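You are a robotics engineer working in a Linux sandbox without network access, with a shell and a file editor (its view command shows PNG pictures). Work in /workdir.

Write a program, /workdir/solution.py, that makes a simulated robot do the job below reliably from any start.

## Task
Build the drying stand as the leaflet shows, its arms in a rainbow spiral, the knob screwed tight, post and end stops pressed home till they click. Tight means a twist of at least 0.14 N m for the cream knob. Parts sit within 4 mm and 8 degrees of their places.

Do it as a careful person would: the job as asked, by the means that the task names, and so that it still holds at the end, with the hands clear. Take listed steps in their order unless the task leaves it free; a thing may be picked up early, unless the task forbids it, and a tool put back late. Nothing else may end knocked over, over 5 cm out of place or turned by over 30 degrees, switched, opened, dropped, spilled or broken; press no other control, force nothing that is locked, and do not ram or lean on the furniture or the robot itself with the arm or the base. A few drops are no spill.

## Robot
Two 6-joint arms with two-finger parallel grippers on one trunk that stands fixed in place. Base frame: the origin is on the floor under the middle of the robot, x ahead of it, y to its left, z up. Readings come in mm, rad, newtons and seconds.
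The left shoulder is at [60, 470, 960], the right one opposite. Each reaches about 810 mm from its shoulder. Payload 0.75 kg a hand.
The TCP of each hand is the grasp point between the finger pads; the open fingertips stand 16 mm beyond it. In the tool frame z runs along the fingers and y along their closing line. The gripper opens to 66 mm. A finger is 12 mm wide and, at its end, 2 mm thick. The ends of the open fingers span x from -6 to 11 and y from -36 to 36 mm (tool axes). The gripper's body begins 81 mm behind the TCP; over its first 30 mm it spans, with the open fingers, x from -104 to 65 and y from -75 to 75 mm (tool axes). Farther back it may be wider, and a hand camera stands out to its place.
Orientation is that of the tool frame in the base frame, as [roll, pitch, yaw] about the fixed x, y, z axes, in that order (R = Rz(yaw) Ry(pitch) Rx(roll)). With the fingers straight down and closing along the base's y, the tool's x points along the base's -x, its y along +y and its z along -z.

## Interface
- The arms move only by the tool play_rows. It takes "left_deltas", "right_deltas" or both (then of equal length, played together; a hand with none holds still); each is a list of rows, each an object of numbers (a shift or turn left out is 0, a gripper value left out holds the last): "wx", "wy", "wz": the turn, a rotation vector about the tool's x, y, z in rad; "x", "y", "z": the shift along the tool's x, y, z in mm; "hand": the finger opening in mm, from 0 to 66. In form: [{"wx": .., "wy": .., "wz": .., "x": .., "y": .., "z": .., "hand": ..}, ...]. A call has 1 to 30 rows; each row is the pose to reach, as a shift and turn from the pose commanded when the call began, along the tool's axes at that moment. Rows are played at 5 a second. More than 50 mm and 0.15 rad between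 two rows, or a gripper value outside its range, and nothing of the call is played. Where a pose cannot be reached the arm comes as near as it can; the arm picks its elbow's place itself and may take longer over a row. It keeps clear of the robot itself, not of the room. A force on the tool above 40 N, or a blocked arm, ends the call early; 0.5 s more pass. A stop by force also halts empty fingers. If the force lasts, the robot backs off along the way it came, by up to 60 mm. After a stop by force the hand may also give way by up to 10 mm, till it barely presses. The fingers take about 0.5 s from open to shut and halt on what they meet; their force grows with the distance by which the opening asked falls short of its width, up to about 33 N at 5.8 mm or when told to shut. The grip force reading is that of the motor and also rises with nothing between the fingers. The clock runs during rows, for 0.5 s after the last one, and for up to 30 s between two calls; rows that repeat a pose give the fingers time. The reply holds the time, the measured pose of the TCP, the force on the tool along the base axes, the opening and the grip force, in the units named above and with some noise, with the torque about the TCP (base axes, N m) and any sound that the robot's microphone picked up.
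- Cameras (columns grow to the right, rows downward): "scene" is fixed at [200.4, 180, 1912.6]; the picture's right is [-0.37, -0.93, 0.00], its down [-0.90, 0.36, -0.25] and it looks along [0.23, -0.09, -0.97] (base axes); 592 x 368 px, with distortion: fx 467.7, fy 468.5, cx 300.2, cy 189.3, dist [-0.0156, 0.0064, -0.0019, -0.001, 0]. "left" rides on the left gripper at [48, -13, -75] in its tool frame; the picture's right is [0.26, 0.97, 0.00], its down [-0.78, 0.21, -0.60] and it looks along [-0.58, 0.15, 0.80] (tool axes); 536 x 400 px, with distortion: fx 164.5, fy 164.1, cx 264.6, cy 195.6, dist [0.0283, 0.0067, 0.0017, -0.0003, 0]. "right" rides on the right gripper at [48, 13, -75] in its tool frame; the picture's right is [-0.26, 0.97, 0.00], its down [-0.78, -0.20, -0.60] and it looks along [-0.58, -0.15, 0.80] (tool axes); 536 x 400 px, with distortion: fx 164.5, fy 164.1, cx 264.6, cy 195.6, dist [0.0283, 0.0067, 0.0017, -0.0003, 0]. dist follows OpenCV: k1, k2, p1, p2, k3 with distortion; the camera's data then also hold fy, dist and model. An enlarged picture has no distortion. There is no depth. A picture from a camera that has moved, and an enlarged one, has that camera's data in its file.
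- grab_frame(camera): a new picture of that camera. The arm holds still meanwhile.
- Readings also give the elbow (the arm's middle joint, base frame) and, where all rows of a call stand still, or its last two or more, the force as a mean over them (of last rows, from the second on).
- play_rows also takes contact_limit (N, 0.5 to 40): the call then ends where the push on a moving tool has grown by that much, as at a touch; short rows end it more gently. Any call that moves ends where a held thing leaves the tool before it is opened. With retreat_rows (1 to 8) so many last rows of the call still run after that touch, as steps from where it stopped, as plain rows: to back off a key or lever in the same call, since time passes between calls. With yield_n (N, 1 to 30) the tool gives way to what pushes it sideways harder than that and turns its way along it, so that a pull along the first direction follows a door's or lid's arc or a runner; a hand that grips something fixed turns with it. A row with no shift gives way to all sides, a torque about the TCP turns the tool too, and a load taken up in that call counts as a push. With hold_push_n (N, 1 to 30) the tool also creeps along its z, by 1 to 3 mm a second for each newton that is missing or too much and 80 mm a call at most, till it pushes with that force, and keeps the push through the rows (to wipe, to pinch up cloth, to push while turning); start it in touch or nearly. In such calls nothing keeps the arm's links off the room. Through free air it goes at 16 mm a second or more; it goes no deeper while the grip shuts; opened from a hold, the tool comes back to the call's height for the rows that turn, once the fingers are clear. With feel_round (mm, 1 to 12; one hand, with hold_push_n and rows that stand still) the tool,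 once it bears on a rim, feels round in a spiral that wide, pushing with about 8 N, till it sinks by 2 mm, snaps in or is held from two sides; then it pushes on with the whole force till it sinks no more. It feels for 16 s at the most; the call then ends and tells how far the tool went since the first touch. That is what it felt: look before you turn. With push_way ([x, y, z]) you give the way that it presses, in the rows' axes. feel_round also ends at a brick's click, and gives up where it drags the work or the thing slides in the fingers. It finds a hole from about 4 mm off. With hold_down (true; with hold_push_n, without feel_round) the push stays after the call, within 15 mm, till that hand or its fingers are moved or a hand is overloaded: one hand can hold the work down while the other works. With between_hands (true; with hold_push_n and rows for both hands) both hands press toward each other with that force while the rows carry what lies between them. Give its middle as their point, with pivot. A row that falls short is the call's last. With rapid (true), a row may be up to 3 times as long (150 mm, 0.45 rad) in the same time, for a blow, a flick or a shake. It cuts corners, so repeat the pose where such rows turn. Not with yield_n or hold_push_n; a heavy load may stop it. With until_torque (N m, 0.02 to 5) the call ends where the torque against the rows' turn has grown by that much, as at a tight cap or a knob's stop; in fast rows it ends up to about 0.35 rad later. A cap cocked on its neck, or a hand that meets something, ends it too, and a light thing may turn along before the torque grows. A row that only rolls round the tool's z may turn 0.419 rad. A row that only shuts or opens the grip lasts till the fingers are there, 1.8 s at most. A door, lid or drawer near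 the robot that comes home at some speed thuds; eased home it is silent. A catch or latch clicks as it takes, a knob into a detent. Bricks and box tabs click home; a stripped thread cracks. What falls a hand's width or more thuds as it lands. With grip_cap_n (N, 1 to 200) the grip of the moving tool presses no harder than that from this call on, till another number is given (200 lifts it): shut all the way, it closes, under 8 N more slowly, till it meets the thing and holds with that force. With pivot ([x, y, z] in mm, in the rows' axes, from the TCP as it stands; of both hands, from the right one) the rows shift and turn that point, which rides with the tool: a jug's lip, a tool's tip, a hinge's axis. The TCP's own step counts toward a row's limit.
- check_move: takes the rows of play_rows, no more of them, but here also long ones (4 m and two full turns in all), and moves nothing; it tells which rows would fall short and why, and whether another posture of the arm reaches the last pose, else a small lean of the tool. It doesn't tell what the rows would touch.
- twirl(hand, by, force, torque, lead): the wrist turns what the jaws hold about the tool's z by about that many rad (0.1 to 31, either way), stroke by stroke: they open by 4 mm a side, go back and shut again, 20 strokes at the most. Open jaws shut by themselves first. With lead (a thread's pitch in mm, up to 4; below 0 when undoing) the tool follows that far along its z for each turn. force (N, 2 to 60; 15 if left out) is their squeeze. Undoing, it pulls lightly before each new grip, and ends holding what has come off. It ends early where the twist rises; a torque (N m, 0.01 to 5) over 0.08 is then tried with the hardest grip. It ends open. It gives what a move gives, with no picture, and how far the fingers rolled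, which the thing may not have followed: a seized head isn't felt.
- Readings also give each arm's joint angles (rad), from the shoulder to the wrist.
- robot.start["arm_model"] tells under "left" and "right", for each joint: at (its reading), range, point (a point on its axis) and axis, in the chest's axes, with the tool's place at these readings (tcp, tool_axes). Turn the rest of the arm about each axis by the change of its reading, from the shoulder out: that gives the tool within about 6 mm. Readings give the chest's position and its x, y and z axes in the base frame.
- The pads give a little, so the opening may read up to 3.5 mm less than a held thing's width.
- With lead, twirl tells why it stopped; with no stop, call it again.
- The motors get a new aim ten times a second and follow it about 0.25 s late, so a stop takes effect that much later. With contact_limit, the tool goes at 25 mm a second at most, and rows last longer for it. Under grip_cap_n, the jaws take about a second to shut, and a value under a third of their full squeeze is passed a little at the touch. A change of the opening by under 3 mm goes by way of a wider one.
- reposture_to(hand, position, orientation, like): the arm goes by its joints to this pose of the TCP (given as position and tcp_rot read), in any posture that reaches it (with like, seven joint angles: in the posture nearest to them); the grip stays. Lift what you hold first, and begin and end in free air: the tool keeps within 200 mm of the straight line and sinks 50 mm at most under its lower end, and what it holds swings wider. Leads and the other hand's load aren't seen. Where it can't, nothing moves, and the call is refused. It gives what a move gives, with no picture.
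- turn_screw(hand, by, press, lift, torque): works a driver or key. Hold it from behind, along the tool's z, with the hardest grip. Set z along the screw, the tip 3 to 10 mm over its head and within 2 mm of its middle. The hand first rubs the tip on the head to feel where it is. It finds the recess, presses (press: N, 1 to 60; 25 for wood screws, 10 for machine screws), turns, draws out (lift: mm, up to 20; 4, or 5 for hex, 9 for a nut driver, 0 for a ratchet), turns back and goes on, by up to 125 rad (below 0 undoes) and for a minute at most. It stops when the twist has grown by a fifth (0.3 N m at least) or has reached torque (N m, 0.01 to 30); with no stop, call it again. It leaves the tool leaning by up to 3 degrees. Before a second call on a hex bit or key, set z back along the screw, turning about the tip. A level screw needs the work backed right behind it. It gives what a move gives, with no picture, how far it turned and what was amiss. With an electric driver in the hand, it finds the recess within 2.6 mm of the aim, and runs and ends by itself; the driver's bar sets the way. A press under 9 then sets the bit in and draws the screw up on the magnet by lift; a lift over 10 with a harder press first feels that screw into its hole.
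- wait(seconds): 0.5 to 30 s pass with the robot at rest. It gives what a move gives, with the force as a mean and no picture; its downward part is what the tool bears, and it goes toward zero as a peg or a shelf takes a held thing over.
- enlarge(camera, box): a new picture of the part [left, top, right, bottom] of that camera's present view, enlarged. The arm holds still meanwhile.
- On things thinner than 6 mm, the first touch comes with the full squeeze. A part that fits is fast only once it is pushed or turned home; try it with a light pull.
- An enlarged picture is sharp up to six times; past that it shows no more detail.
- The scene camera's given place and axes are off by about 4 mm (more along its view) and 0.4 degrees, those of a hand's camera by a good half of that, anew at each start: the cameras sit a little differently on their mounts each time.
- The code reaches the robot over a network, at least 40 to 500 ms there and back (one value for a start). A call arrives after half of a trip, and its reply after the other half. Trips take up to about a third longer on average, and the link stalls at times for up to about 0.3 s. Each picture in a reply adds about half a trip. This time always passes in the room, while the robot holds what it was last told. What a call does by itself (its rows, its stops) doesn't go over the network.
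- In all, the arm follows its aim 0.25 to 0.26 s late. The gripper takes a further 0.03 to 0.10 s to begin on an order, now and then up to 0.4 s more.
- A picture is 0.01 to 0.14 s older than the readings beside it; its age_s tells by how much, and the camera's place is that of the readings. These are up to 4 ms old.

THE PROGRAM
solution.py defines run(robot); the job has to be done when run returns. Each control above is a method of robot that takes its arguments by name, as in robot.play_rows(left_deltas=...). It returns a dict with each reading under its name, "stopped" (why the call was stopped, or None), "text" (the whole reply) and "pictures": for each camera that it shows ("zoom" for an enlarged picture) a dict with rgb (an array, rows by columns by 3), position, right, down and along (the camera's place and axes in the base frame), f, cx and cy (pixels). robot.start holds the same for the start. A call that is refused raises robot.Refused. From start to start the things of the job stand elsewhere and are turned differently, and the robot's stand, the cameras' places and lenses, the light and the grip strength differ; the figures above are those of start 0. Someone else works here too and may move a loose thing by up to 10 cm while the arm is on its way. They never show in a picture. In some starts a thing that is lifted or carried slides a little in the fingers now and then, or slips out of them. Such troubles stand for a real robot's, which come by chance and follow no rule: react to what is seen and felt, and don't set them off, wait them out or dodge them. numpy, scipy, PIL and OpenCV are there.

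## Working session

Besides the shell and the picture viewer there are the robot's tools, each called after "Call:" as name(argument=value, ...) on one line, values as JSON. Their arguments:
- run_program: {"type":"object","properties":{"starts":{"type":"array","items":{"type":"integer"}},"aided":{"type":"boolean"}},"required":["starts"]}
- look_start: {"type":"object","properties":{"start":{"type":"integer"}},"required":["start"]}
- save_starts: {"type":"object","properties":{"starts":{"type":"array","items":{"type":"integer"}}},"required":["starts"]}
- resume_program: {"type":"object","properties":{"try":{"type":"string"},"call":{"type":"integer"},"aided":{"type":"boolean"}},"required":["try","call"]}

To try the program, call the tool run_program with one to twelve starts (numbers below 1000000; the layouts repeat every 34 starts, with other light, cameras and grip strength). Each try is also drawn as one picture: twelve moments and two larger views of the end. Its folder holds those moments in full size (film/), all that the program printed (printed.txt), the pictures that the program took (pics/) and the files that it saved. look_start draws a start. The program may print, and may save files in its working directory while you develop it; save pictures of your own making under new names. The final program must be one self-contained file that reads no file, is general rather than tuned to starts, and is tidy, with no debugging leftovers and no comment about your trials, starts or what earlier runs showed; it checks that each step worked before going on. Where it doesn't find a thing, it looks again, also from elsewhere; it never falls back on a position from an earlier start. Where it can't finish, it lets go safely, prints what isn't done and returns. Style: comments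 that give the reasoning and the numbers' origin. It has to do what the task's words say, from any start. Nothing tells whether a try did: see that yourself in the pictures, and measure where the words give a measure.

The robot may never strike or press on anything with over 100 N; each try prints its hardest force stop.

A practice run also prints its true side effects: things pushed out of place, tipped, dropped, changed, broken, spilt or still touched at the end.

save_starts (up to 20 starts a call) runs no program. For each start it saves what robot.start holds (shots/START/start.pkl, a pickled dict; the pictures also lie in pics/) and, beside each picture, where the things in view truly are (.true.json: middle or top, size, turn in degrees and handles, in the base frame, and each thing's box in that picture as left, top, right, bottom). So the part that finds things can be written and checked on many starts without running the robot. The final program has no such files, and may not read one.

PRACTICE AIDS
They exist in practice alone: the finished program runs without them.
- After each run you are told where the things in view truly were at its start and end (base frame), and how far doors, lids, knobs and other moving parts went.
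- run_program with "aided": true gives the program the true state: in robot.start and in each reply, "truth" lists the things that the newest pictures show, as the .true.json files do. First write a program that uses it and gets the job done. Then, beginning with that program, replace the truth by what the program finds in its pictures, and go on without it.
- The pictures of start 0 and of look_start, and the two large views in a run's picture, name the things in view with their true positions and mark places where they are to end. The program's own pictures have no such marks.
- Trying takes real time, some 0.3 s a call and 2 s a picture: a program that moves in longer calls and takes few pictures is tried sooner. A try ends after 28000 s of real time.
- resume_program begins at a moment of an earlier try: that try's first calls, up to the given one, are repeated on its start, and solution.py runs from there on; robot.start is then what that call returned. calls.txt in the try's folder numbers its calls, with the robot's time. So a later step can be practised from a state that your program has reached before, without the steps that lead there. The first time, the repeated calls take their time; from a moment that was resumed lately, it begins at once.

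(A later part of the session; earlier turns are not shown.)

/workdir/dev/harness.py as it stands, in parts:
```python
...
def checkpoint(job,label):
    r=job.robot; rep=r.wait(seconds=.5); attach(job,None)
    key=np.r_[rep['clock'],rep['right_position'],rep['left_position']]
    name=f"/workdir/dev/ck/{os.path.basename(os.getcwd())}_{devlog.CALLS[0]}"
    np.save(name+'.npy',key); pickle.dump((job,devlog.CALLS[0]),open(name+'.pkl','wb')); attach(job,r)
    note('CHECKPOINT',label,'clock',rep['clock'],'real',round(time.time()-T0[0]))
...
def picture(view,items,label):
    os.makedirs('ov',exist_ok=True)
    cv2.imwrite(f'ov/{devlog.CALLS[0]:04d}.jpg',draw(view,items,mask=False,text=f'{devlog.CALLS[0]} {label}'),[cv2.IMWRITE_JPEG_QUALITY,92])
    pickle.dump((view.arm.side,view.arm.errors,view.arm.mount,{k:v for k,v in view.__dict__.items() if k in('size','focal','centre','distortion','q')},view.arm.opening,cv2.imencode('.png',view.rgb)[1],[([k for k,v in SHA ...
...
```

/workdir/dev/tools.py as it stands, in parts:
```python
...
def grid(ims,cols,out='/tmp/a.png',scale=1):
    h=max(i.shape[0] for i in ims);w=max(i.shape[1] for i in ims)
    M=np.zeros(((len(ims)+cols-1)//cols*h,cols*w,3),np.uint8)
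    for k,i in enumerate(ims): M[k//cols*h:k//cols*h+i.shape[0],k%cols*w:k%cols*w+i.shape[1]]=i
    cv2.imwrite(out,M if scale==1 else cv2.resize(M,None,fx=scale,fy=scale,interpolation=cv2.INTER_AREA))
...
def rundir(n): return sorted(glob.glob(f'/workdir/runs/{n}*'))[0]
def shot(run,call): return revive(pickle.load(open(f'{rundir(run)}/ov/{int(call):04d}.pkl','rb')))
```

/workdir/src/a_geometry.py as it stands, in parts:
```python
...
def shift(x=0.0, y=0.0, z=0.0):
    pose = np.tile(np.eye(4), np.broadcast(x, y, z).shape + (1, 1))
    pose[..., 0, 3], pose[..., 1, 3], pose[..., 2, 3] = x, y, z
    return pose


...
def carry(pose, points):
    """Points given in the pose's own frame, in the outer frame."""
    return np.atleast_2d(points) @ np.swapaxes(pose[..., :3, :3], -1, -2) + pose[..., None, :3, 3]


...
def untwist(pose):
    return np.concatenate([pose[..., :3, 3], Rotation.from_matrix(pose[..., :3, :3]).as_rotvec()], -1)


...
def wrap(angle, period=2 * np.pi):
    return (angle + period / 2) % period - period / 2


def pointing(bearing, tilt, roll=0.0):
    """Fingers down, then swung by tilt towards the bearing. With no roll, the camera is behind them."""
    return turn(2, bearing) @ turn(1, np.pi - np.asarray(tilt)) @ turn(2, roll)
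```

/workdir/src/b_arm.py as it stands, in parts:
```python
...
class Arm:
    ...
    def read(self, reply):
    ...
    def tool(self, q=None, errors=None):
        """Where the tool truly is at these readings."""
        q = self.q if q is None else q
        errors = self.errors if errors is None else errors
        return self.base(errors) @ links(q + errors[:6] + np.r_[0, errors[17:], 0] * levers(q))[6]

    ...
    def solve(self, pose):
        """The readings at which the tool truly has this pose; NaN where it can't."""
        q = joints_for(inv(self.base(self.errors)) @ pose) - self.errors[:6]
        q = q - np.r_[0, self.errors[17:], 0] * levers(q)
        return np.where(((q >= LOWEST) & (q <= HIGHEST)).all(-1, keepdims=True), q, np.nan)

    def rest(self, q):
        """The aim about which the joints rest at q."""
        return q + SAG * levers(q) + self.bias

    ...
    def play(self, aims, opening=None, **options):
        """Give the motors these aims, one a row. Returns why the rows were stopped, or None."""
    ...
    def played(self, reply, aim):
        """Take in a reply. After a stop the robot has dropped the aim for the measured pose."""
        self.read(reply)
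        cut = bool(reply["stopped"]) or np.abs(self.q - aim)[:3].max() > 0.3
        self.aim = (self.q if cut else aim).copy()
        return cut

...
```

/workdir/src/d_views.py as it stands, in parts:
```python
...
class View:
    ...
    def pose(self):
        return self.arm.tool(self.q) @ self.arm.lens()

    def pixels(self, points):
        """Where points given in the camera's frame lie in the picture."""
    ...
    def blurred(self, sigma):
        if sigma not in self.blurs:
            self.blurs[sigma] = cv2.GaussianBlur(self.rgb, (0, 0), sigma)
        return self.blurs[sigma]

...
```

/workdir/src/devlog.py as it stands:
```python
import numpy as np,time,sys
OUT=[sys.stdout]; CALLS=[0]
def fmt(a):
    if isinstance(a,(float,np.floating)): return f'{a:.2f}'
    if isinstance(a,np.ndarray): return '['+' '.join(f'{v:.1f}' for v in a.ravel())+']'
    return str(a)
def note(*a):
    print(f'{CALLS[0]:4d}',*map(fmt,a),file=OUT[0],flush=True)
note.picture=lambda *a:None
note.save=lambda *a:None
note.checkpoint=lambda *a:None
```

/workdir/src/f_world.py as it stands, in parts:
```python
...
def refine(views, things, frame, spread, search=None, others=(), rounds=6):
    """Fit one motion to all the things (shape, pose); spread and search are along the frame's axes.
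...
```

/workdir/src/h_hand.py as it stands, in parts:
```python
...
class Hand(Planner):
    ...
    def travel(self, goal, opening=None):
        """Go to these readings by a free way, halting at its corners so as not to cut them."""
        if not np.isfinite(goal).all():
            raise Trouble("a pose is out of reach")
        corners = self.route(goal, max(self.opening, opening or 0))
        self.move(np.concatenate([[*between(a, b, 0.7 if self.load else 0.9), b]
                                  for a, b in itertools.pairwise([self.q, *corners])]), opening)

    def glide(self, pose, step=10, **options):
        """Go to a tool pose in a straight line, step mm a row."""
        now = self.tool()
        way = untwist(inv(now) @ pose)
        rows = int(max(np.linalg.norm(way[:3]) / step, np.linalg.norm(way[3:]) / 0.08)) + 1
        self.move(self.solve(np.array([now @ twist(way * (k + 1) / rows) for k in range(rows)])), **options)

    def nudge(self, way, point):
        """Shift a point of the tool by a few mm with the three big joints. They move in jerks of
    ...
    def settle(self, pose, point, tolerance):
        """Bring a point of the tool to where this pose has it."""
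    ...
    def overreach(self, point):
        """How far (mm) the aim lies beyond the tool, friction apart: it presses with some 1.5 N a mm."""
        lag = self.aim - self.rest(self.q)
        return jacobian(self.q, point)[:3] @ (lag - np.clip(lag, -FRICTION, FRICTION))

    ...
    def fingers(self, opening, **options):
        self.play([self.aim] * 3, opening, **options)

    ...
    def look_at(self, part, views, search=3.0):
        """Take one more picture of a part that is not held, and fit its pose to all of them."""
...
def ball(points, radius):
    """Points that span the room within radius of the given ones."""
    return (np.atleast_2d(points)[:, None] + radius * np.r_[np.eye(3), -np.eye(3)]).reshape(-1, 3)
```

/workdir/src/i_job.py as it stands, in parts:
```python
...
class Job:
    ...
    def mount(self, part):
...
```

```bash
cd /workdir/dev; grep -l "pop" ../runs/*/log.txt; cat > script.py <<'E'
from harness import *
def roll(R,angle,step=.4,hold=1,**o):
    n=int(np.ceil(abs(angle)/step)); rows=[{'wz':angle*(k+1)/n} for k in range(n)]+[{'wz':angle}]*hold
    rep=R.robot.play_rows(right_deltas=rows,**o); R.played(rep,R.aim+[0,0,0,0,0,angle])
def st(R,l): note(l,'q6 %.4f'%R.q[5],'lag6 %.1f'%((R.aim-R.q)[5]*1000),'M',R.moment*100,'F',R.force,'open',R.opening,'tool',R.tool()[:3,3])
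def tr(job): note('   truth',[(t['name'][:10],t['centre'],t['yaw'],t['tilt']) for t in job.robot.truth if any(k in t['name'] for k in ('knob','foot','orange'))])
def script(job):
    P=job.parts; R=job.right; seat,entry=job.temp; part=P['knob']
    R.picture(); note([t['name'] for t in job.robot.truth]); note([t for t in job.robot.truth if 'knob' in t['name'] or 'post' in t['name']])
    R.play([R.aim]*4,0,grip_cap_n=200); st(R,'shut')
    high=0
    for k in range(40):
        roll(R,.005,hold=0); st(R,'  turn')
        if 'pop' in R.said or R.moment[2]>.7: break
    R.picture(); tr(job)
    roll(R,-.04); st(R,'back')
    for k in range(6):
        R.nudge([0,0,-2.5],TIP); st(R,'push')
    R.play([R.rest(R.q)]*2); R.fingers(48); R.picture(); tr(job)
E
```

```text
../runs/032_start0/log.txt
```

Call:
resume_program(try="032_start0", call=680, aided=true)

```text
start 0: the program ran to its end; ended at 1053 s after 17 calls; force stops 0; side effects: none; picture: runs/033_start0/film.png
truly, at the start (base frame, mm): cream stand foot middle [545.0, 40.0, 756.0], turned -90.0 degrees; white drip dish middle [549.0, 419.0, 745.0], turned 91.0 degrees; white sleeve middle [566.0, 222.0, 766.0], turned -96.0 degrees; red stand arm middle [445.0, -230.0, 747.0], turned -90.0 degrees; orange stand arm middle [371.0, 400.0, 747.0], turned 90.0 degrees; yellow stand arm middle [510.0, -230.0, 747.0], turned -90.0 degrees; green stand arm middle [458.0, 178.0, 747.0], turned -179.0 degrees; blue stand arm middle [374.0, -164.0, 747.0], turned -86.0 degrees; purple stand arm middle [445.0, 310.0, 747.0], turned 90.0 degrees; steel collar middle [581.0, -85.0, 740.0], turned -52.0 degrees; steel post middle [380.0, 33.0, 755.0], turned 176.0 degrees; white end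 stop middle [585.0, -160.0, 746.0], turned -90.0 degrees; white end stop middle [585.0, -210.0, 746.0], turned -90.0 degrees; white end stop middle [585.0, -260.0, 746.0], turned -90.0 degrees; white end stop middle [645.0, -160.0, 746.0], turned -90.0 degrees; white end stop middle [645.0, -210.0, 746.0], turned -90.0 degrees
truly, at the end (base frame, mm): cream stand foot middle [467.0, -510.0, 750.0], turned -83.0 degrees; white drip dish middle [468.0, -511.0, 779.0], turned 12.0 degrees; white sleeve middle [468.0, -509.0, 803.0], turned 67.0 degrees; red stand arm middle [461.0, -456.0, 844.0], turned 96.0 degrees; orange stand arm middle [417.0, -489.0, 862.0], turned 157.0 degrees; yellow stand arm middle [424.0, -544.0, 879.0], turned -143.0 degrees; green stand arm middle [474.0, -565.0, 897.0], turned -84.0 degrees; blue stand arm middle [519.0, -533.0, 914.0], turned -24.0 degrees; purple stand arm middle [513.0, -478.0, 932.0], turned 36.0 degrees; steel collar middle [468.0, -510.0, 946.0], turned -121.0 degrees; white end stop middle [585.0, -160.0, 746.0], turned -90.0 degrees; white end stop middle [585.0, -210.0, 746.0], turned -90.0 degrees; white end stop middle [585.0, -260.0, 746.0], turned -90.0 degrees; white end stop middle [645.0, -160.0, 746.0], turned -90.0 degrees; white end stop middle [645.0, -210.0, 746.0], turned -90.0 degrees; white end stop middle [603.0, -297.0, 746.0], turned 123.0 degrees
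```

```bash
cd /workdir/dev; export PYTHONPATH=$PYTHONPATH:/workdir/src; cut -c1-400 ../runs/033_start0/log.txt
```

```text
 680 RESUMED /workdir/dev/ck/032_start0_680.npy 0.20
 681 ['cream stand foot', 'white drip dish', 'white sleeve', 'red stand arm', 'orange stand arm', 'yellow stand arm', 'green stand arm', 'blue stand arm', 'purple stand arm', 'steel collar', 'white end stop', 'white end stop', 'white end stop', 'white end stop', 'white end stop', 'white end stop']
 681 []
 682 shut q6 -2.6932 lag6 0.9 M [22.0 -29.0 16.0] F [-4.8 0.5 -0.2] open 29.90 tool [466.0 -511.4 967.3]
 683   turn q6 -2.6951 lag6 7.8 M [29.0 -37.0 13.0] F [-5.0 1.2 0.3] open 29.90 tool [466.1 -511.4 967.3]
 684   turn q6 -2.6954 lag6 13.1 M [34.0 -44.0 32.0] F [-6.9 -0.4 0.1] open 29.90 tool [466.1 -511.3 967.3]
 685   turn q6 -2.6954 lag6 18.1 M [36.0 -38.0 26.0] F [-5.9 0.2 0.1] open 29.90 tool [466.1 -511.3 967.3]
 686 REPLY play_rows None ['heard: pop']
 686   turn q6 -2.6789 lag6 6.6 M [9.0 4.0 8.0] F [-1.1 0.5 0.1] open 29.50 tool [467.1 -511.9 967.3]
 687    truth [('cream stan', [467.0, -510.0, 750.0], -83.0, 0), ('orange sta', [417.0, -489.0, 862.0], 157.0, 0)]
 688 back q6 -2.7100 lag6 -2.3 M [-5.0 -12.0 -9.0] F [-3.8 0.4 -0.8] open 29.50 tool [466.6 -511.6 967.2]
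 689 push q6 -2.7116 lag6 -0.6 M [7.0 -28.0 3.0] F [-3.8 1.1 2.0] open 29.50 tool [467.5 -511.7 967.1]
 690 push q6 -2.7116 lag6 -0.7 M [6.0 -4.0 3.0] F [-1.7 1.0 3.2] open 29.50 tool [467.6 -511.7 967.1]
 691 push q6 -2.7113 lag6 -1.0 M [-5.0 -7.0 -1.0] F [-4.6 0.1 6.6] open 29.50 tool [468.4 -512.0 967.2]
 692 push q6 -2.7111 lag6 -1.2 M [-3.0 12.0 -1.0] F [-3.7 0.6 8.9] open 29.50 tool [468.8 -512.0 967.1]
 693 push q6 -2.7118 lag6 -0.5 M [-14.0 4.0 1.0] F [-4.7 -0.2 9.6] open 29.50 tool [469.9 -512.0 967.0]
 694 push q6 -2.7117 lag6 -0.6 M [-10.0 3.0 0.0] F [-4.5 0.4 10.0] open 29.50 tool [470.1 -512.0 966.9]
 697    truth [('cream stan', [467.0, -510.0, 750.0], -83.0, 0), ('orange sta', [417.0, -489.0, 862.0], 157.0, 0)]
 697 END real 57 clock 1053.20
```

```bash
cd /workdir/dev; cat > script.py <<'E'
from harness import *
def roll(R,angle,step=.4,hold=1,**o):
    n=int(np.ceil(abs(angle)/step)); rows=[{'wz':angle*(k+1)/n} for k in range(n)]+[{'wz':angle}]*hold
    rep=R.robot.play_rows(right_deltas=rows,**o); R.played(rep,R.aim+[0,0,0,0,0,angle])
def st(R,l): note(l,'q6 %.4f'%R.q[5],'lag6 %.1f'%((R.aim-R.q)[5]*1000),'M',R.moment*100,'F',R.force,'open',R.opening,'tool',R.tool()[:3,3],R.tool()[:2,2]/DEG)
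def script(job):
    P=job.parts; R=job.right; seat,entry=job.temp; part=P['knob']
    def look():
        v=R.picture(ball(carry(seat,[0,0,14]),26))
        m,a,b=refine([v],[(part.shape,part.pose)],part.pose,[2,2,2,.01,.01,.01],[1,1,1,.003,.003,0]); part.pose=m@part.pose
        note('fit',a,untwist(inv(seat)@part.pose)[:3]); note.picture(v,[(part.shape,part.pose)],'knob')
    def back():
        R.fingers(48); roll(R,-2.7-R.q[5]); look()
        goal=shift(*(carry(part.pose,[0,0,13])[0]-carry(R.tool(),[0,0,5])[0]))@R.tool()
        R.settle(goal,np.array([0,0,5.]),.7)
    for k in range(2):
        R.play([R.aim]*6,0,grip_cap_n=10); roll(R,5.4); st(R,'turn'); back()
    note.checkpoint(job,'A')
    R.play([R.aim]*6,0,grip_cap_n=10); st(R,'shut'); look()
    for k in range(21):
        roll(R,.26,.13,0); st(R,'  turn'); look()
    back()
    R.play([R.aim]*6,0,grip_cap_n=10); st(R,'shut'); look()
    for k in range(8):
        roll(R,.13,.13,0); st(R,'  turn'); look()
    R.fingers(48); look()
E
```

```text
(no output)
```

Call:
resume_program(try="031_start0", call=660)

```text
start 0: the program ran to its end; ended at 1074 s after 80 calls; force stops 0; side effects: stand collar is still touched; stand knob is still touched; picture: runs/034_start0/film.png
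truly, at the start (base frame, mm): cream stand foot middle [545.0, 40.0, 756.0], turned -90.0 degrees; white drip dish middle [549.0, 419.0, 745.0], turned 91.0 degrees; white sleeve middle [566.0, 222.0, 766.0], turned -96.0 degrees; red stand arm middle [445.0, -230.0, 747.0], turned -90.0 degrees; orange stand arm middle [371.0, 400.0, 747.0], turned 90.0 degrees; yellow stand arm middle [510.0, -230.0, 747.0], turned -90.0 degrees; green stand arm middle [458.0, 178.0, 747.0], turned -179.0 degrees; blue stand arm middle [374.0, -164.0, 747.0], turned -86.0 degrees; purple stand arm middle [445.0, 310.0, 747.0], turned 90.0 degrees; steel collar middle [581.0, -85.0, 740.0], turned -52.0 degrees; steel post middle [380.0, 33.0, 755.0], turned 176.0 degrees; white end stop middle [585.0, -160.0, 746.0], turned -90.0 degrees; white end stop middle [585.0, -210.0, 746.0], turned -90.0 degrees; white end stop middle [585.0, -260.0, 746.0], turned -90.0 degrees; white end stop middle [645.0, -160.0, 746.0], turned -90.0 degrees; white end stop middle [645.0, -210.0, 746.0], turned -90.0 degrees
truly, at the end (base frame, mm): cream stand foot middle [465.0, -513.0, 750.0], turned -86.0 degrees; white drip dish middle [465.0, -513.0, 779.0], turned 10.0 degrees; white sleeve middle [465.0, -512.0, 803.0], turned 63.0 degrees; red stand arm middle [464.0, -458.0, 844.0], turned 91.0 degrees; orange stand arm middle [416.0, -487.0, 861.0], turned 151.0 degrees; yellow stand arm middle [417.0, -541.0, 879.0], turned -150.0 degrees; green stand arm middle [463.0, -568.0, 897.0], turned -91.0 degrees; blue stand arm middle [511.0, -542.0, 915.0], turned -32.0 degrees; purple stand arm middle [513.0, -488.0, 933.0], turned 28.0 degrees; steel collar middle [464.0, -514.0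, 947.0], turned -126.0 degrees; white end stop middle [585.0, -160.0, 746.0], turned -90.0 degrees; white end stop middle [585.0, -210.0, 746.0], turned -90.0 degrees; white end stop middle [585.0, -260.0, 746.0], turned -90.0 degrees; white end stop middle [645.0, -160.0, 746.0], turned -90.0 degrees; white end stop middle [645.0, -210.0, 746.0], turned -90.0 degrees; white end stop middle [603.0, -297.0, 746.0], turned 123.0 degrees
EXC ValueError('Non-positive determinant (left-handed or null coordinate frame) in rotation matrix 0: [[ 1.06e+44  2.64e+44 -2.51e+42]\n [ 2.53e+44  6.29e+44 -5.98e+42]\n [ 5.74e+42  1.42e+43 -1.36e+41]].
```

```bash
cd /workdir/dev; export PYTHONPATH=$PYTHONPATH:/workdir/src; grep -v settle ../runs/034_start0/log.txt | grep -E "turn|shut|REPLY|CHECK" | cut -c1-150; cat > t24.py <<'E'
from tools import *
import os,sys
run=sys.argv[1]
calls=sorted(int(os.path.basename(f)[:4]) for f in glob.glob(rundir(run)+'/ov/*.pkl'))
prev=None; tot=0; strips=[]
for c in calls:
    v,it=shot(run,c); p=it[0][1]
    if not np.isfinite(p).all() or abs(p).max()>1e4: continue
    m=shift(*p[:3,3])
    a=np.arange(720)*.5*DEG; r=np.linspace(3,13,21)
    P=np.stack([np.outer(r,np.cos(a)),np.outer(r,np.sin(a)),np.full((21,720),22.)],-1)
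    u=v.pixels(carry(inv(v.pose())@m,P.reshape(-1,3))).reshape(21,720,2).astype(np.float32)
    g=cv2.remap(v.blurred(2.0).astype(np.float32).mean(2),u,None,cv2.INTER_LINEAR)
    F=np.fft.rfft(g,axis=1); F[:,:3]=0; F[:,40:]=0
    if prev is not None:
        cc=np.fft.irfft((F*prev.conj()).sum(0)); k=cc.argmax(); d=wrap(k*.5,360); tot+=d
        print(c,'q6 %.2f'%v.q[5],'knob turned',d,'corr %.2f'%(cc[k]*720/2/np.sqrt((abs(F)**2).sum()*(abs(prev)**2).sum())),p[:3,3])
    prev=F
E
python3 t24.py 034
```

```text
 662 turn q6 2.6953 lag6 9.0 M [-9.0 -19.0 0.0] F [3.7 -0.1 0.3] open 29.50 tool [467.0 -510.0 969.9] [-1.1 -0.4]
 668 turn q6 2.6974 lag6 7.9 M [10.0 -6.0 7.0] F [-0.8 1.1 0.4] open 29.20 tool [466.6 -511.9 968.0] [-1.6 -0.2]
 674 CHECKPOINT A clock 1025.70 real 81
 675 shut q6 -2.6943 lag6 -0.4 M [-3.0 8.0 7.0] F [4.2 -0.9 -0.1] open 30.20 tool [465.4 -510.3 966.8] [-1.9 -0.2]
 677   turn q6 -2.4455 lag6 10.8 M [10.0 -14.0 10.0] F [3.5 0.7 0.0] open 30.20 tool [465.8 -510.0 966.8] [-1.8 -0.1]
 679   turn q6 -2.1873 lag6 12.7 M [2.0 -13.0 8.0] F [4.3 -0.6 0.1] open 30.20 tool [465.9 -509.8 967.0] [-1.7 -0.1]
 681   turn q6 -1.9281 lag6 13.4 M [2.0 -9.0 12.0] F [4.9 0.3 0.6] open 30.20 tool [466.3 -509.6 967.0] [-1.6 -0.1]
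 683   turn q6 -1.6654 lag6 10.8 M [2.0 7.0 10.0] F [8.0 -0.4 0.5] open 30.20 tool [466.6 -509.4 966.9] [-1.5 -0.1]
 685   turn q6 -1.4041 lag6 9.4 M [9.0 3.0 9.0] F [7.6 0.1 0.0] open 30.20 tool [466.9 -509.4 966.9] [-1.3 -0.1]
 687   turn q6 -1.1459 lag6 11.3 M [4.0 -14.0 6.0] F [4.4 -1.1 0.6] open 30.20 tool [467.1 -509.6 966.8] [-1.3 -0.2]
 689   turn q6 -0.8803 lag6 5.6 M [10.0 2.0 4.0] F [4.9 -0.9 -0.4] open 29.50 tool [466.8 -510.6 966.8] [-1.3 -0.5]
 691   turn q6 -0.6241 lag6 9.4 M [4.0 0.0 10.0] F [6.2 -1.0 -0.4] open 29.50 tool [466.5 -510.9 966.8] [-1.3 -0.5]
 693   turn q6 -0.3686 lag6 14.0 M [8.0 -4.0 7.0] F [4.7 -2.5 -0.3] open 29.50 tool [466.4 -511.2 966.9] [-1.6 -0.5]
 695   turn q6 -0.1108 lag6 16.1 M [3.0 1.0 9.0] F [4.1 -1.6 0.3] open 29.50 tool [466.1 -511.7 966.9] [-1.6 -0.4]
 697   turn q6 0.1584 lag6 6.9 M [6.0 -14.0 1.0] F [3.2 -2.3 -0.3] open 29.50 tool [466.3 -513.0 966.7] [-1.5 -0.7]
 699   turn q6 0.4141 lag6 11.2 M [10.0 -7.0 7.0] F [6.6 -2.9 0.3] open 29.50 tool [465.9 -514.3 966.4] [-1.5 -0.5]
 701   turn q6 0.6774 lag6 8.0 M [7.0 -8.0 10.0] F [5.1 -2.7 -0.1] open 29.50 tool [465.6 -514.8 966.5] [-1.5 -0.6]
 703   turn q6 0.9333 lag6 12.1 M [13.0 -13.0 6.0] F [4.3 -3.6 -0.3] open 29.50 tool [465.1 -515.2 966.5] [-1.7 -0.6]
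 705   turn q6 1.1992 lag6 6.1 M [6.0 -14.0 5.0] F [2.9 -3.3 0.1] open 29.50 tool [464.8 -515.7 966.3] [-1.7 -0.7]
 707   turn q6 1.4580 lag6 7.4 M [-1.0 -25.0 9.0] F [1.0 -3.2 0.6] open 29.50 tool [464.3 -515.8 966.4] [-1.8 -0.7]
 709   turn q6 1.7139 lag6 11.4 M [-1.0 -17.0 10.0] F [-0.4 -3.2 -0.1] open 29.50 tool [464.1 -515.7 966.5] [-2.0 -0.7]
 711   turn q6 1.9759 lag6 9.4 M [-3.0 -12.0 9.0] F [-0.2 -1.9 0.4] open 29.50 tool [463.8 -515.6 966.5] [-2.1 -0.7]
 713   turn q6 2.2383 lag6 7.1 M [7.0 -9.0 9.0] F [-1.0 -1.5 -0.1] open 29.20 tool [463.8 -515.4 966.5] [-2.1 -0.6]
 715   turn q6 2.4948 lag6 10.6 M [8.0 1.0 12.0] F [0.4 -2.0 0.4] open 29.20 tool [463.5 -515.2 966.7] [-2.2 -0.5]
 717   turn q6 2.7524 lag6 12.9 M [11.0 -1.0 7.0] F [2.9 -2.1 0.6] open 29.20 tool [463.6 -514.9 966.6] [-2.0 -0.4]
 727 shut q6 -2.6988 lag6 1.9 M [-2.0 13.0 0.0] F [0.1 0.7 -0.9] open 29.90 tool [461.4 -513.0 964.2] [-2.3 0.0]
 729 REPLY play_rows None ['heard: pop']
 729   turn q6 -2.5854 lag6 18.5 M [9.0 -8.0 27.0] F [-1.8 0.2 0.6] open 29.90 tool [461.8 -512.8 965.3] [-2.3 0.0]
 731   turn q6 -2.4539 lag6 17.0 M [2.0 13.0 27.0] F [1.1 0.7 -0.6] open 31.00 tool [462.2 -512.2 965.7] [-2.2 -0.1]
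 733   turn q6 -2.3228 lag6 15.9 M [8.0 0.0 28.0] F [-1.4 1.0 0.6] open 31.30 tool [462.1 -511.9 965.8] [-2.3 -0.0]
 735   turn q6 -2.1872 lag6 10.3 M [8.0 -11.0 19.0] F [-1.8 1.3 -0.5] open 31.70 tool [462.2 -511.4 965.8] [-2.2 0.1]
 737   turn q6 -2.0595 lag6 12.7 M [6.0 0.0 17.0] F [-0.7 0.5 0.3] open 31.00 tool [462.5 -511.4 965.9] [-2.2 0.1]
 739   turn q6 -1.9278 lag6 10.9 M [7.0 -8.0 13.0] F [-2.7 1.4 -0.4] open 29.90 tool [462.5 -511.4 966.0] [-2.2 0.1]
    roll(R,.13,.13,0); st(R,'  turn'); look()
    return np.concatenate([pose[..., :3, 3], Rotation.from_matrix(pose[..., :3, :3]).as_rotvec()], -1)
671 q6 -2.69 knob turned -11.0 corr 0.69 [ 465.77 -511.7   949.96]
676 q6 -2.70 knob turned 19.5 corr 0.49 [ 465.51 -511.63  950.11]
678 q6 -2.45 knob turned -28.5 corr 0.58 [ 465.91 -511.68  950.22]
680 q6 -2.19 knob turned -32.0 corr 0.61 [ 465.48 -511.63  950.07]
682 q6 -1.93 knob turned 48.0 corr 0.51 [ 465.51 -511.54  950.15]
684 q6 -1.66 knob turned -17.0 corr 0.50 [ 465.6  -511.47  949.7 ]
686 q6 -1.40 knob turned -165.5 corr 0.18 [ 465.51 -511.58  949.96]
688 q6 -1.15 knob turned -120.0 corr 0.23 [ 465.42 -511.53  949.85]
690 q6 -0.88 knob turned -112.5 corr 0.43 [ 464.63 -511.91  950.05]
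692 q6 -0.62 knob turned -26.5 corr 0.40 [ 464.26 -511.97  950.12]
694 q6 -0.37 knob turned -145.5 corr 0.56 [ 463.56 -512.    950.27]
696 q6 -0.11 knob turned 170.5 corr 0.59 [ 463.54 -512.26  950.14]
698 q6 0.16 knob turned -24.5 corr 0.33 [ 463.81 -513.15  950.01]
700 q6 0.41 knob turned -23.0 corr 0.45 [ 464.4  -514.25  949.49]
702 q6 0.68 knob turned -27.5 corr 0.50 [ 463.9  -514.4   949.71]
704 q6 0.93 knob turned -36.5 corr 0.44 [ 463.41 -514.95  949.52]
706 q6 1.20 knob turned -163.0 corr 0.62 [ 463.35 -515.25  949.49]
708 q6 1.46 knob turned -17.0 corr 0.38 [ 463.26 -515.35  949.19]
710 q6 1.71 knob turned 32.0 corr 0.29 [ 462.87 -515.35  949.54]
712 q6 1.98 knob turned -15.5 corr 0.96 [ 463.   -515.39  949.44]
714 q6 2.24 knob turned -7.0 corr 0.45 [ 463.08 -515.4   949.09]
716 q6 2.49 knob turned 178.5 corr 0.16 [ 462.98 -515.27  949.12]
718 q6 2.75 knob turned -163.0 corr 0.40 [ 462.71 -515.2   948.39]
721 q6 -2.69 knob turned -14.0 corr 0.59 [ 460.84 -512.6   945.99]
728 q6 -2.70 knob turned 24.0 corr 0.51 [ 458.28 -510.03  941.81]
730 q6 -2.58 knob turned -15.0 corr 0.70 [ 457.28 -507.07  938.82]
732 q6 -2.45 knob turned -31.5 corr 0.46 [ 456.03 -508.7   937.45]
734 q6 -2.32 knob turned -10.5 corr 0.51 [ 456.03 -508.7   937.45]
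```

```bash
cd /workdir/dev; export PYTHONPATH=$PYTHONPATH:/workdir/src; python3 - <<'E'
from tools import *
ims=[]
for c in (676,690,704,712,714,716,718,721,728,730,732,734):
    v,it=shot('034',c); im=v.rgb[...,::-1].copy(); cv2.putText(im,str(c),(5,390),0,.8,(0,255,255),2); ims.append(im)
grid(ims,4,scale=.7)
E
```

```text
(no output)
```

View /tmp/a.png

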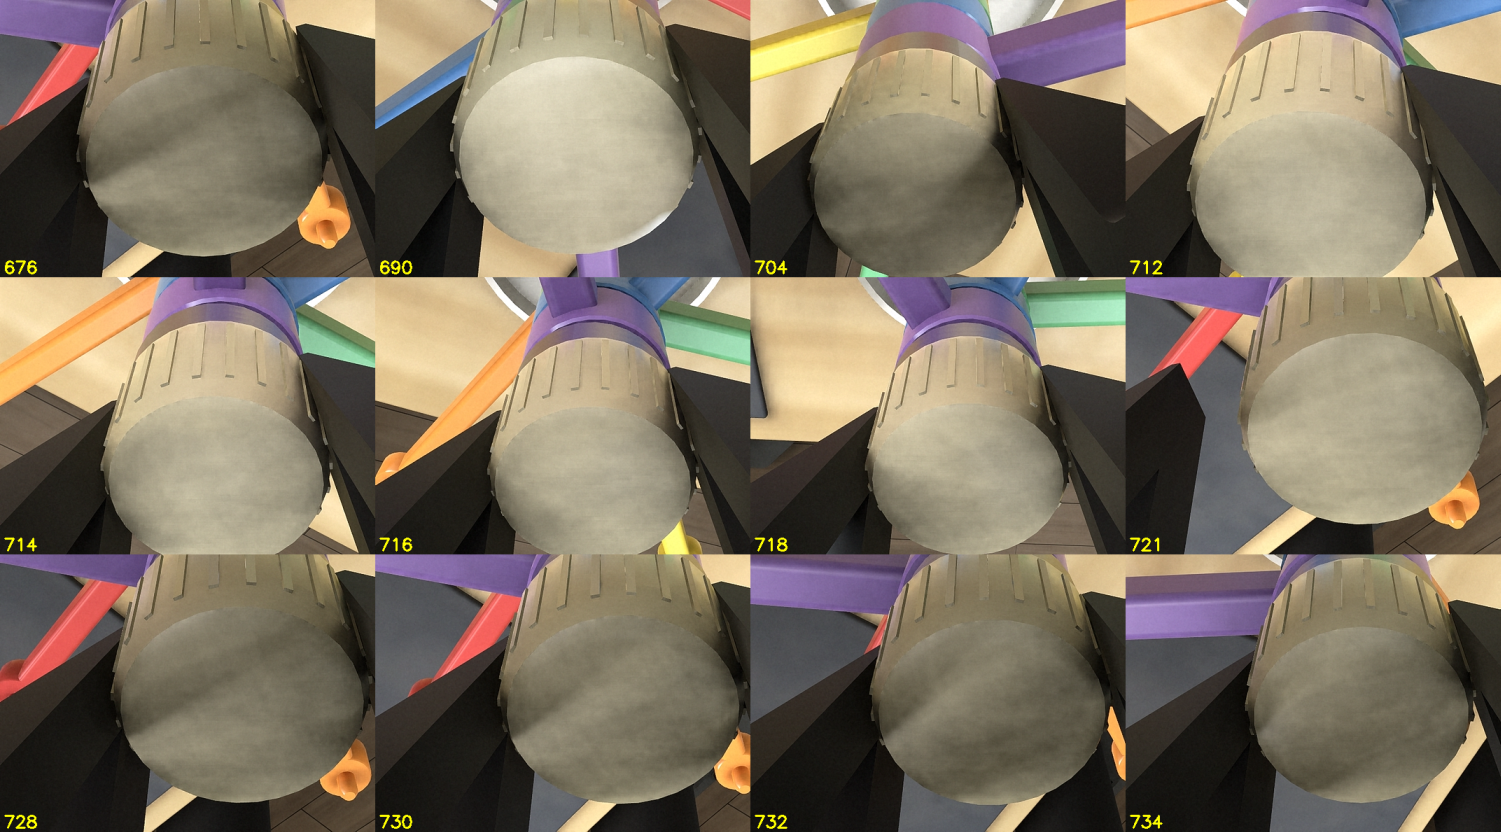

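```bash
cd /workdir/dev; cat > script.py <<'E'
from harness import *
def roll(R,angle,step=.4,hold=1,**o):
    n=int(np.ceil(abs(angle)/step)); rows=[{'wz':angle*(k+1)/n} for k in range(n)]+[{'wz':angle}]*hold
    rep=R.robot.play_rows(right_deltas=rows,**o); R.played(rep,R.aim+[0,0,0,0,0,angle])
def st(R,l,n=3):
    M=[R.moment]
    for k in range(n): R.read(R.robot.wait(seconds=.5)); M.append(R.moment)
    note(l,'q6 %.4f'%R.q[5],'lag6 %.1f'%((R.aim-R.q)[5]*1000),'Mz',np.array(M)[:,2]*100,'M',np.mean(M,0)*100,'F',R.force,'open',R.opening,R.robot.last['right_gripper_force'],'tool',R.tool()[:3,3])
def script(job):
    P=job.parts; R=job.right; seat,entry=job.temp; part=P['knob']
    st(R,'open',5)
    R.play([R.aim]*6,0,grip_cap_n=16); st(R,'shut',5)
    for k in range(16):
        roll(R,.003,hold=0); pop='pop' in R.said; st(R,'  turn')
        if pop: break
    roll(R,-.012); st(R,'back')
    z=R.tool()[2,3]
    for k in range(7):
        R.nudge([0,0,2.],TIP); st(R,'lift',0)
        if R.tool()[2,3]>z+3: break
    note.picture(R.picture(),[],'')
    for k in range(10):
        R.nudge([0,0,-2.5],TIP); st(R,'push',0)
        if R.overreach(TIP)[2]<-11 or 'snap' in R.said: break
    R.play([R.rest(R.q)]*2); R.fingers(48)
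E
```

```text
(no output)
```

Call:
resume_program(try="032_start0", call=680)

```text
start 0: the program ran to its end; ended at 1091 s after 50 calls; force stops 0; side effects: none; picture: runs/035_start0/film.png
truly, at the start (base frame, mm): cream stand foot middle [545.0, 40.0, 756.0], turned -90.0 degrees; white drip dish middle [549.0, 419.0, 745.0], turned 91.0 degrees; white sleeve middle [566.0, 222.0, 766.0], turned -96.0 degrees; red stand arm middle [445.0, -230.0, 747.0], turned -90.0 degrees; orange stand arm middle [371.0, 400.0, 747.0], turned 90.0 degrees; yellow stand arm middle [510.0, -230.0, 747.0], turned -90.0 degrees; green stand arm middle [458.0, 178.0, 747.0], turned -179.0 degrees; blue stand arm middle [374.0, -164.0, 747.0], turned -86.0 degrees; purple stand arm middle [445.0, 310.0, 747.0], turned 90.0 degrees; steel collar middle [581.0, -85.0, 740.0], turned -52.0 degrees; steel post middle [380.0, 33.0, 755.0], turned 176.0 degrees; white end stop middle [585.0, -160.0, 746.0], turned -90.0 degrees; white end stop middle [585.0, -210.0, 746.0], turned -90.0 degrees; white end stop middle [585.0, -260.0, 746.0], turned -90.0 degrees; white end stop middle [645.0, -160.0, 746.0], turned -90.0 degrees; white end stop middle [645.0, -210.0, 746.0], turned -90.0 degrees
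truly, at the end (base frame, mm): cream stand foot middle [467.0, -510.0, 750.0], turned -83.0 degrees; white drip dish middle [468.0, -511.0, 779.0], turned 12.0 degrees; white sleeve middle [468.0, -509.0, 803.0], turned 67.0 degrees; red stand arm middle [464.0, -456.0, 844.0], turned 95.0 degrees; orange stand arm middle [419.0, -488.0, 862.0], turned 155.0 degrees; yellow stand arm middle [424.0, -543.0, 879.0], turned -145.0 degrees; green stand arm middle [474.0, -566.0, 897.0], turned -84.0 degrees; blue stand arm middle [519.0, -534.0, 913.0], turned -25.0 degrees; purple stand arm middle [515.0, -479.0, 932.0], turned 35.0 degrees; steel collar middle [470.0, -511.0, 946.0], turned -123.0 degrees; white end stop middle [585.0, -160.0, 746.0], turned -90.0 degrees; white end stop middle [585.0, -210.0, 746.0], turned -90.0 degrees; white end stop middle [585.0, -260.0, 746.0], turned -90.0 degrees; white end stop middle [645.0, -160.0, 746.0], turned -90.0 degrees; white end stop middle [645.0, -210.0, 746.0], turned -90.0 degrees; white end stop middle [603.0, -297.0, 746.0], turned 123.0 degrees
```

```bash
cd /workdir/dev; cut -c1-190 ../runs/035_start0/log.txt
```

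```text
 680 RESUMED /workdir/dev/ck/032_start0_680.npy 0.20
 685 open q6 -2.6911 lag6 -1.1 Mz [-4.0 -5.0 -5.0 -4.0 -2.0 -6.0] M [-3.5 -4.5 -4.3] F [-3.7 0.7 -0.8] open 47.50 0.00 tool [465.8 -512.0 967.6]
 691 shut q6 -2.6967 lag6 4.4 Mz [4.0 6.0 5.0 4.0 5.0 4.0] M [-3.3 13.0 4.7] F [-1.8 0.1 2.1] open 30.20 15.10 tool [466.0 -511.5 967.3]
 695   turn q6 -2.6979 lag6 8.6 Mz [4.0 3.0 4.0 4.0] M [-0.3 10.2 3.8] F [-1.9 0.1 1.9] open 30.20 14.50 tool [466.0 -511.5 967.3]
 699   turn q6 -2.6968 lag6 10.5 Mz [13.0 11.0 11.0 12.0] M [-4.2 -9.8 11.8] F [-5.0 0.3 0.2] open 30.20 15.80 tool [466.1 -511.5 967.3]
 703   turn q6 -2.6973 lag6 14.0 Mz [13.0 12.0 8.0 16.0] M [-0.8 -10.2 12.2] F [-4.9 0.2 0.1] open 30.20 15.00 tool [466.2 -511.5 967.3]
 704 REPLY play_rows None ['heard: pop']
 707   turn q6 -2.6823 lag6 2.1 Mz [6.0 -2.0 -7.0 -3.0] M [-5.0 -2.8 -1.5] F [-2.8 0.2 -0.2] open 30.20 14.40 tool [467.1 -511.9 967.3]
 711 back q6 -2.6911 lag6 -1.2 Mz [-8.0 -4.0 -7.0 -5.0] M [-8.8 -4.5 -6.0] F [-2.9 0.7 0.1] open 30.20 14.10 tool [467.1 -511.8 967.3]
 712 lift q6 -2.6956 lag6 3.3 Mz [0.0] M [3.0 7.0 0.0] F [2.6 0.0 -1.1] open 30.20 13.90 tool [467.2 -511.9 967.3]
 713 lift q6 -2.6959 lag6 3.6 Mz [-2.0] M [0.0 -15.0 -2.0] F [1.9 0.2 -2.9] open 30.20 14.50 tool [466.9 -511.9 967.5]
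 714 lift q6 -2.6969 lag6 4.6 Mz [-3.0] M [5.0 9.0 -3.0] F [3.3 -0.3 -1.5] open 30.20 14.50 tool [466.9 -512.2 968.8]
 715 lift q6 -2.6953 lag6 3.0 Mz [1.0] M [8.0 11.0 1.0] F [5.4 -0.2 -1.1] open 30.20 14.40 tool [467.0 -512.3 969.0]
 716 lift q6 -2.6954 lag6 3.1 Mz [-1.0] M [4.0 -19.0 -1.0] F [1.8 -1.0 -3.8] open 30.20 14.10 tool [466.8 -512.3 969.2]
 717 lift q6 -2.6960 lag6 3.7 Mz [-4.0] M [-6.0 17.0 -4.0] F [7.0 -0.9 -4.0] open 29.90 13.90 tool [467.0 -512.2 972.5]
 719 push q6 -2.6949 lag6 2.6 Mz [0.0] M [5.0 2.0 0.0] F [-0.5 -0.9 -1.8] open 29.90 14.10 tool [467.0 -512.5 971.4]
 720 push q6 -2.6953 lag6 3.0 Mz [1.0] M [9.0 -24.0 1.0] F [-4.2 0.2 -2.1] open 29.90 14.50 tool [467.2 -512.3 968.7]
 721 push q6 -2.6947 lag6 2.4 Mz [0.0] M [10.0 8.0 0.0] F [-2.0 0.7 2.8] open 29.90 13.90 tool [467.5 -512.3 968.5]
 722 push q6 -2.6955 lag6 3.2 Mz [1.0] M [1.0 4.0 1.0] F [-3.4 0.8 3.1] open 29.90 14.30 tool [467.6 -512.4 967.9]
 723 push q6 -2.6953 lag6 3.0 Mz [-3.0] M [-2.0 -19.0 -3.0] F [-4.1 0.4 3.8] open 29.90 13.90 tool [467.6 -512.3 967.2]
 724 push q6 -2.6953 lag6 3.0 Mz [-1.0] M [0.0 3.0 -1.0] F [-3.1 1.0 6.5] open 29.90 14.10 tool [467.7 -512.3 967.2]
 725 push q6 -2.6954 lag6 3.1 Mz [-2.0] M [-4.0 0.0 -2.0] F [-4.8 0.7 7.2] open 29.90 13.50 tool [468.1 -512.4 967.1]
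 726 push q6 -2.6951 lag6 2.8 Mz [-1.0] M [-8.0 0.0 -1.0] F [-3.1 1.0 10.1] open 29.90 13.60 tool [469.7 -512.3 967.0]
 727 push q6 -2.6953 lag6 3.0 Mz [-1.0] M [-10.0 4.0 -1.0] F [-3.2 1.1 12.1] open 29.90 13.60 tool [470.2 -512.3 966.9]
 728 push q6 -2.6956 lag6 3.3 Mz [3.0] M [-9.0 5.0 3.0] F [-3.8 -0.2 14.0] open 29.90 13.30 tool [471.5 -512.5 966.4]
 730 END real 203 clock 1090.60
```

```bash
cd /workdir/dev; cat > script.py <<'E'
from harness import *
def roll(R,angle,step=.4,hold=1,**o):
    n=int(np.ceil(abs(angle)/step)); rows=[{'wz':angle*(k+1)/n} for k in range(n)]+[{'wz':angle}]*hold
    rep=R.robot.play_rows(right_deltas=rows,**o); R.played(rep,R.aim+[0,0,0,0,0,angle])
def st(R,l,n=1):
    M=[R.moment]
    for k in range(n): R.read(R.robot.wait(seconds=.5)); M.append(R.moment)
    note(l,'q6 %.4f'%R.q[5],'lag6 %.1f'%((R.aim-R.q)[5]*1000),'M',np.mean(M,0)*100,'F',R.force,'open',R.opening,R.robot.last['right_gripper_force'],'tool',R.tool()[:3,3])
def script(job):
    P=job.parts; R=job.right; post=P['post']
    if post.state!='fitted':
        job.mount(post); note.checkpoint(job,'post in')
    T=[post.pose@shift(z=180)@t@pointing(0,0) for t in SIXTHS]; q=R.solve(np.array(T)); k=np.nanargmin(abs(q[:,5])); T=T[k]
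    R.travel(R.solve(T@shift(z=-60)),36); vs=[]; R.look_at(post,vs); 
    T=post.pose@shift(z=180)@SIXTHS[k]@pointing(0,0)
    R.glide(T); R.look_at(post,vs,1); T=post.pose@shift(z=180)@SIXTHS[k]@pointing(0,0); R.settle(T,TIP,.6); st(R,'open')
    note.checkpoint(job,'round post')
    R.play([R.aim]*4,0); st(R,'shut')
    for k in range(25):
        roll(R,.006,hold=0); pop='pop' in R.said; st(R,'  turn')
        if pop or R.moment[2]>.7: break
    roll(R,-.015); st(R,'back')
    z=R.tool()[2,3]
    for k in range(7):
        R.nudge([0,0,2.],TIP); st(R,'lift',0)
        if R.tool()[2,3]>z+3: break
    for k in range(10):
        R.nudge([0,0,-2.5],TIP); st(R,'push',0)
        if R.overreach(TIP)[2]<-11 or 'snap' in R.said: break
    R.play([R.rest(R.q)]*2); R.fingers(48)
E
```

```text
(no output)
```

Call:
resume_program(try="025_start0", call=172)

```text
start 0: the program ran to its end; ended at 362 s after 109 calls; force stops 0; side effects: none; picture: runs/036_start0/film.png
truly, at the start (base frame, mm): cream stand foot middle [545.0, 40.0, 756.0], turned -90.0 degrees; white drip dish middle [549.0, 419.0, 745.0], turned 91.0 degrees; white sleeve middle [566.0, 222.0, 766.0], turned -96.0 degrees; red stand arm middle [445.0, -230.0, 747.0], turned -90.0 degrees; orange stand arm middle [371.0, 400.0, 747.0], turned 90.0 degrees; yellow stand arm middle [510.0, -230.0, 747.0], turned -90.0 degrees; green stand arm middle [458.0, 178.0, 747.0], turned -179.0 degrees; blue stand arm middle [374.0, -164.0, 747.0], turned -86.0 degrees; purple stand arm middle [445.0, 310.0, 747.0], turned 90.0 degrees; steel collar middle [581.0, -85.0, 740.0], turned -52.0 degrees; steel post middle [380.0, 33.0, 755.0], turned 176.0 degrees; white end stop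 middle [585.0, -160.0, 746.0], turned -90.0 degrees; white end stop middle [585.0, -210.0, 746.0], turned -90.0 degrees; white end stop middle [585.0, -260.0, 746.0], turned -90.0 degrees; white end stop middle [645.0, -160.0, 746.0], turned -90.0 degrees; white end stop middle [645.0, -210.0, 746.0], turned -90.0 degrees
truly, at the end (base frame, mm): cream stand foot middle [469.0, -508.0, 750.0], turned -80.0 degrees; white drip dish middle [549.0, 419.0, 745.0], turned 91.0 degrees; white sleeve middle [566.0, 222.0, 766.0], turned -96.0 degrees; red stand arm middle [413.0, -654.0, 741.0], turned 1.0 degrees; orange stand arm middle [371.0, 400.0, 747.0], turned 90.0 degrees; yellow stand arm middle [584.0, -608.0, 741.0], turned 60.0 degrees; green stand arm middle [458.0, 178.0, 747.0], turned -179.0 degrees; blue stand arm middle [374.0, -164.0, 747.0], turned -86.0 degrees; purple stand arm middle [445.0, 310.0, 747.0], turned 90.0 degrees; steel collar middle [581.0, -85.0, 740.0], turned -52.0 degrees; steel post middle [469.0, -508.0, 853.0], turned 106.0 degrees; white end stop middle [585.0, -160.0, 746.0], turned -90.0 degrees; white end stop middle [585.0, -210.0, 746.0], turned -90.0 degrees; white end stop middle [585.0, -260.0, 746.0], turned -90.0 degrees; white end stop middle [645.0, -160.0, 746.0], turned -90.0 degrees; white end stop middle [645.0, -210.0, 746.0], turned -90.0 degrees
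```

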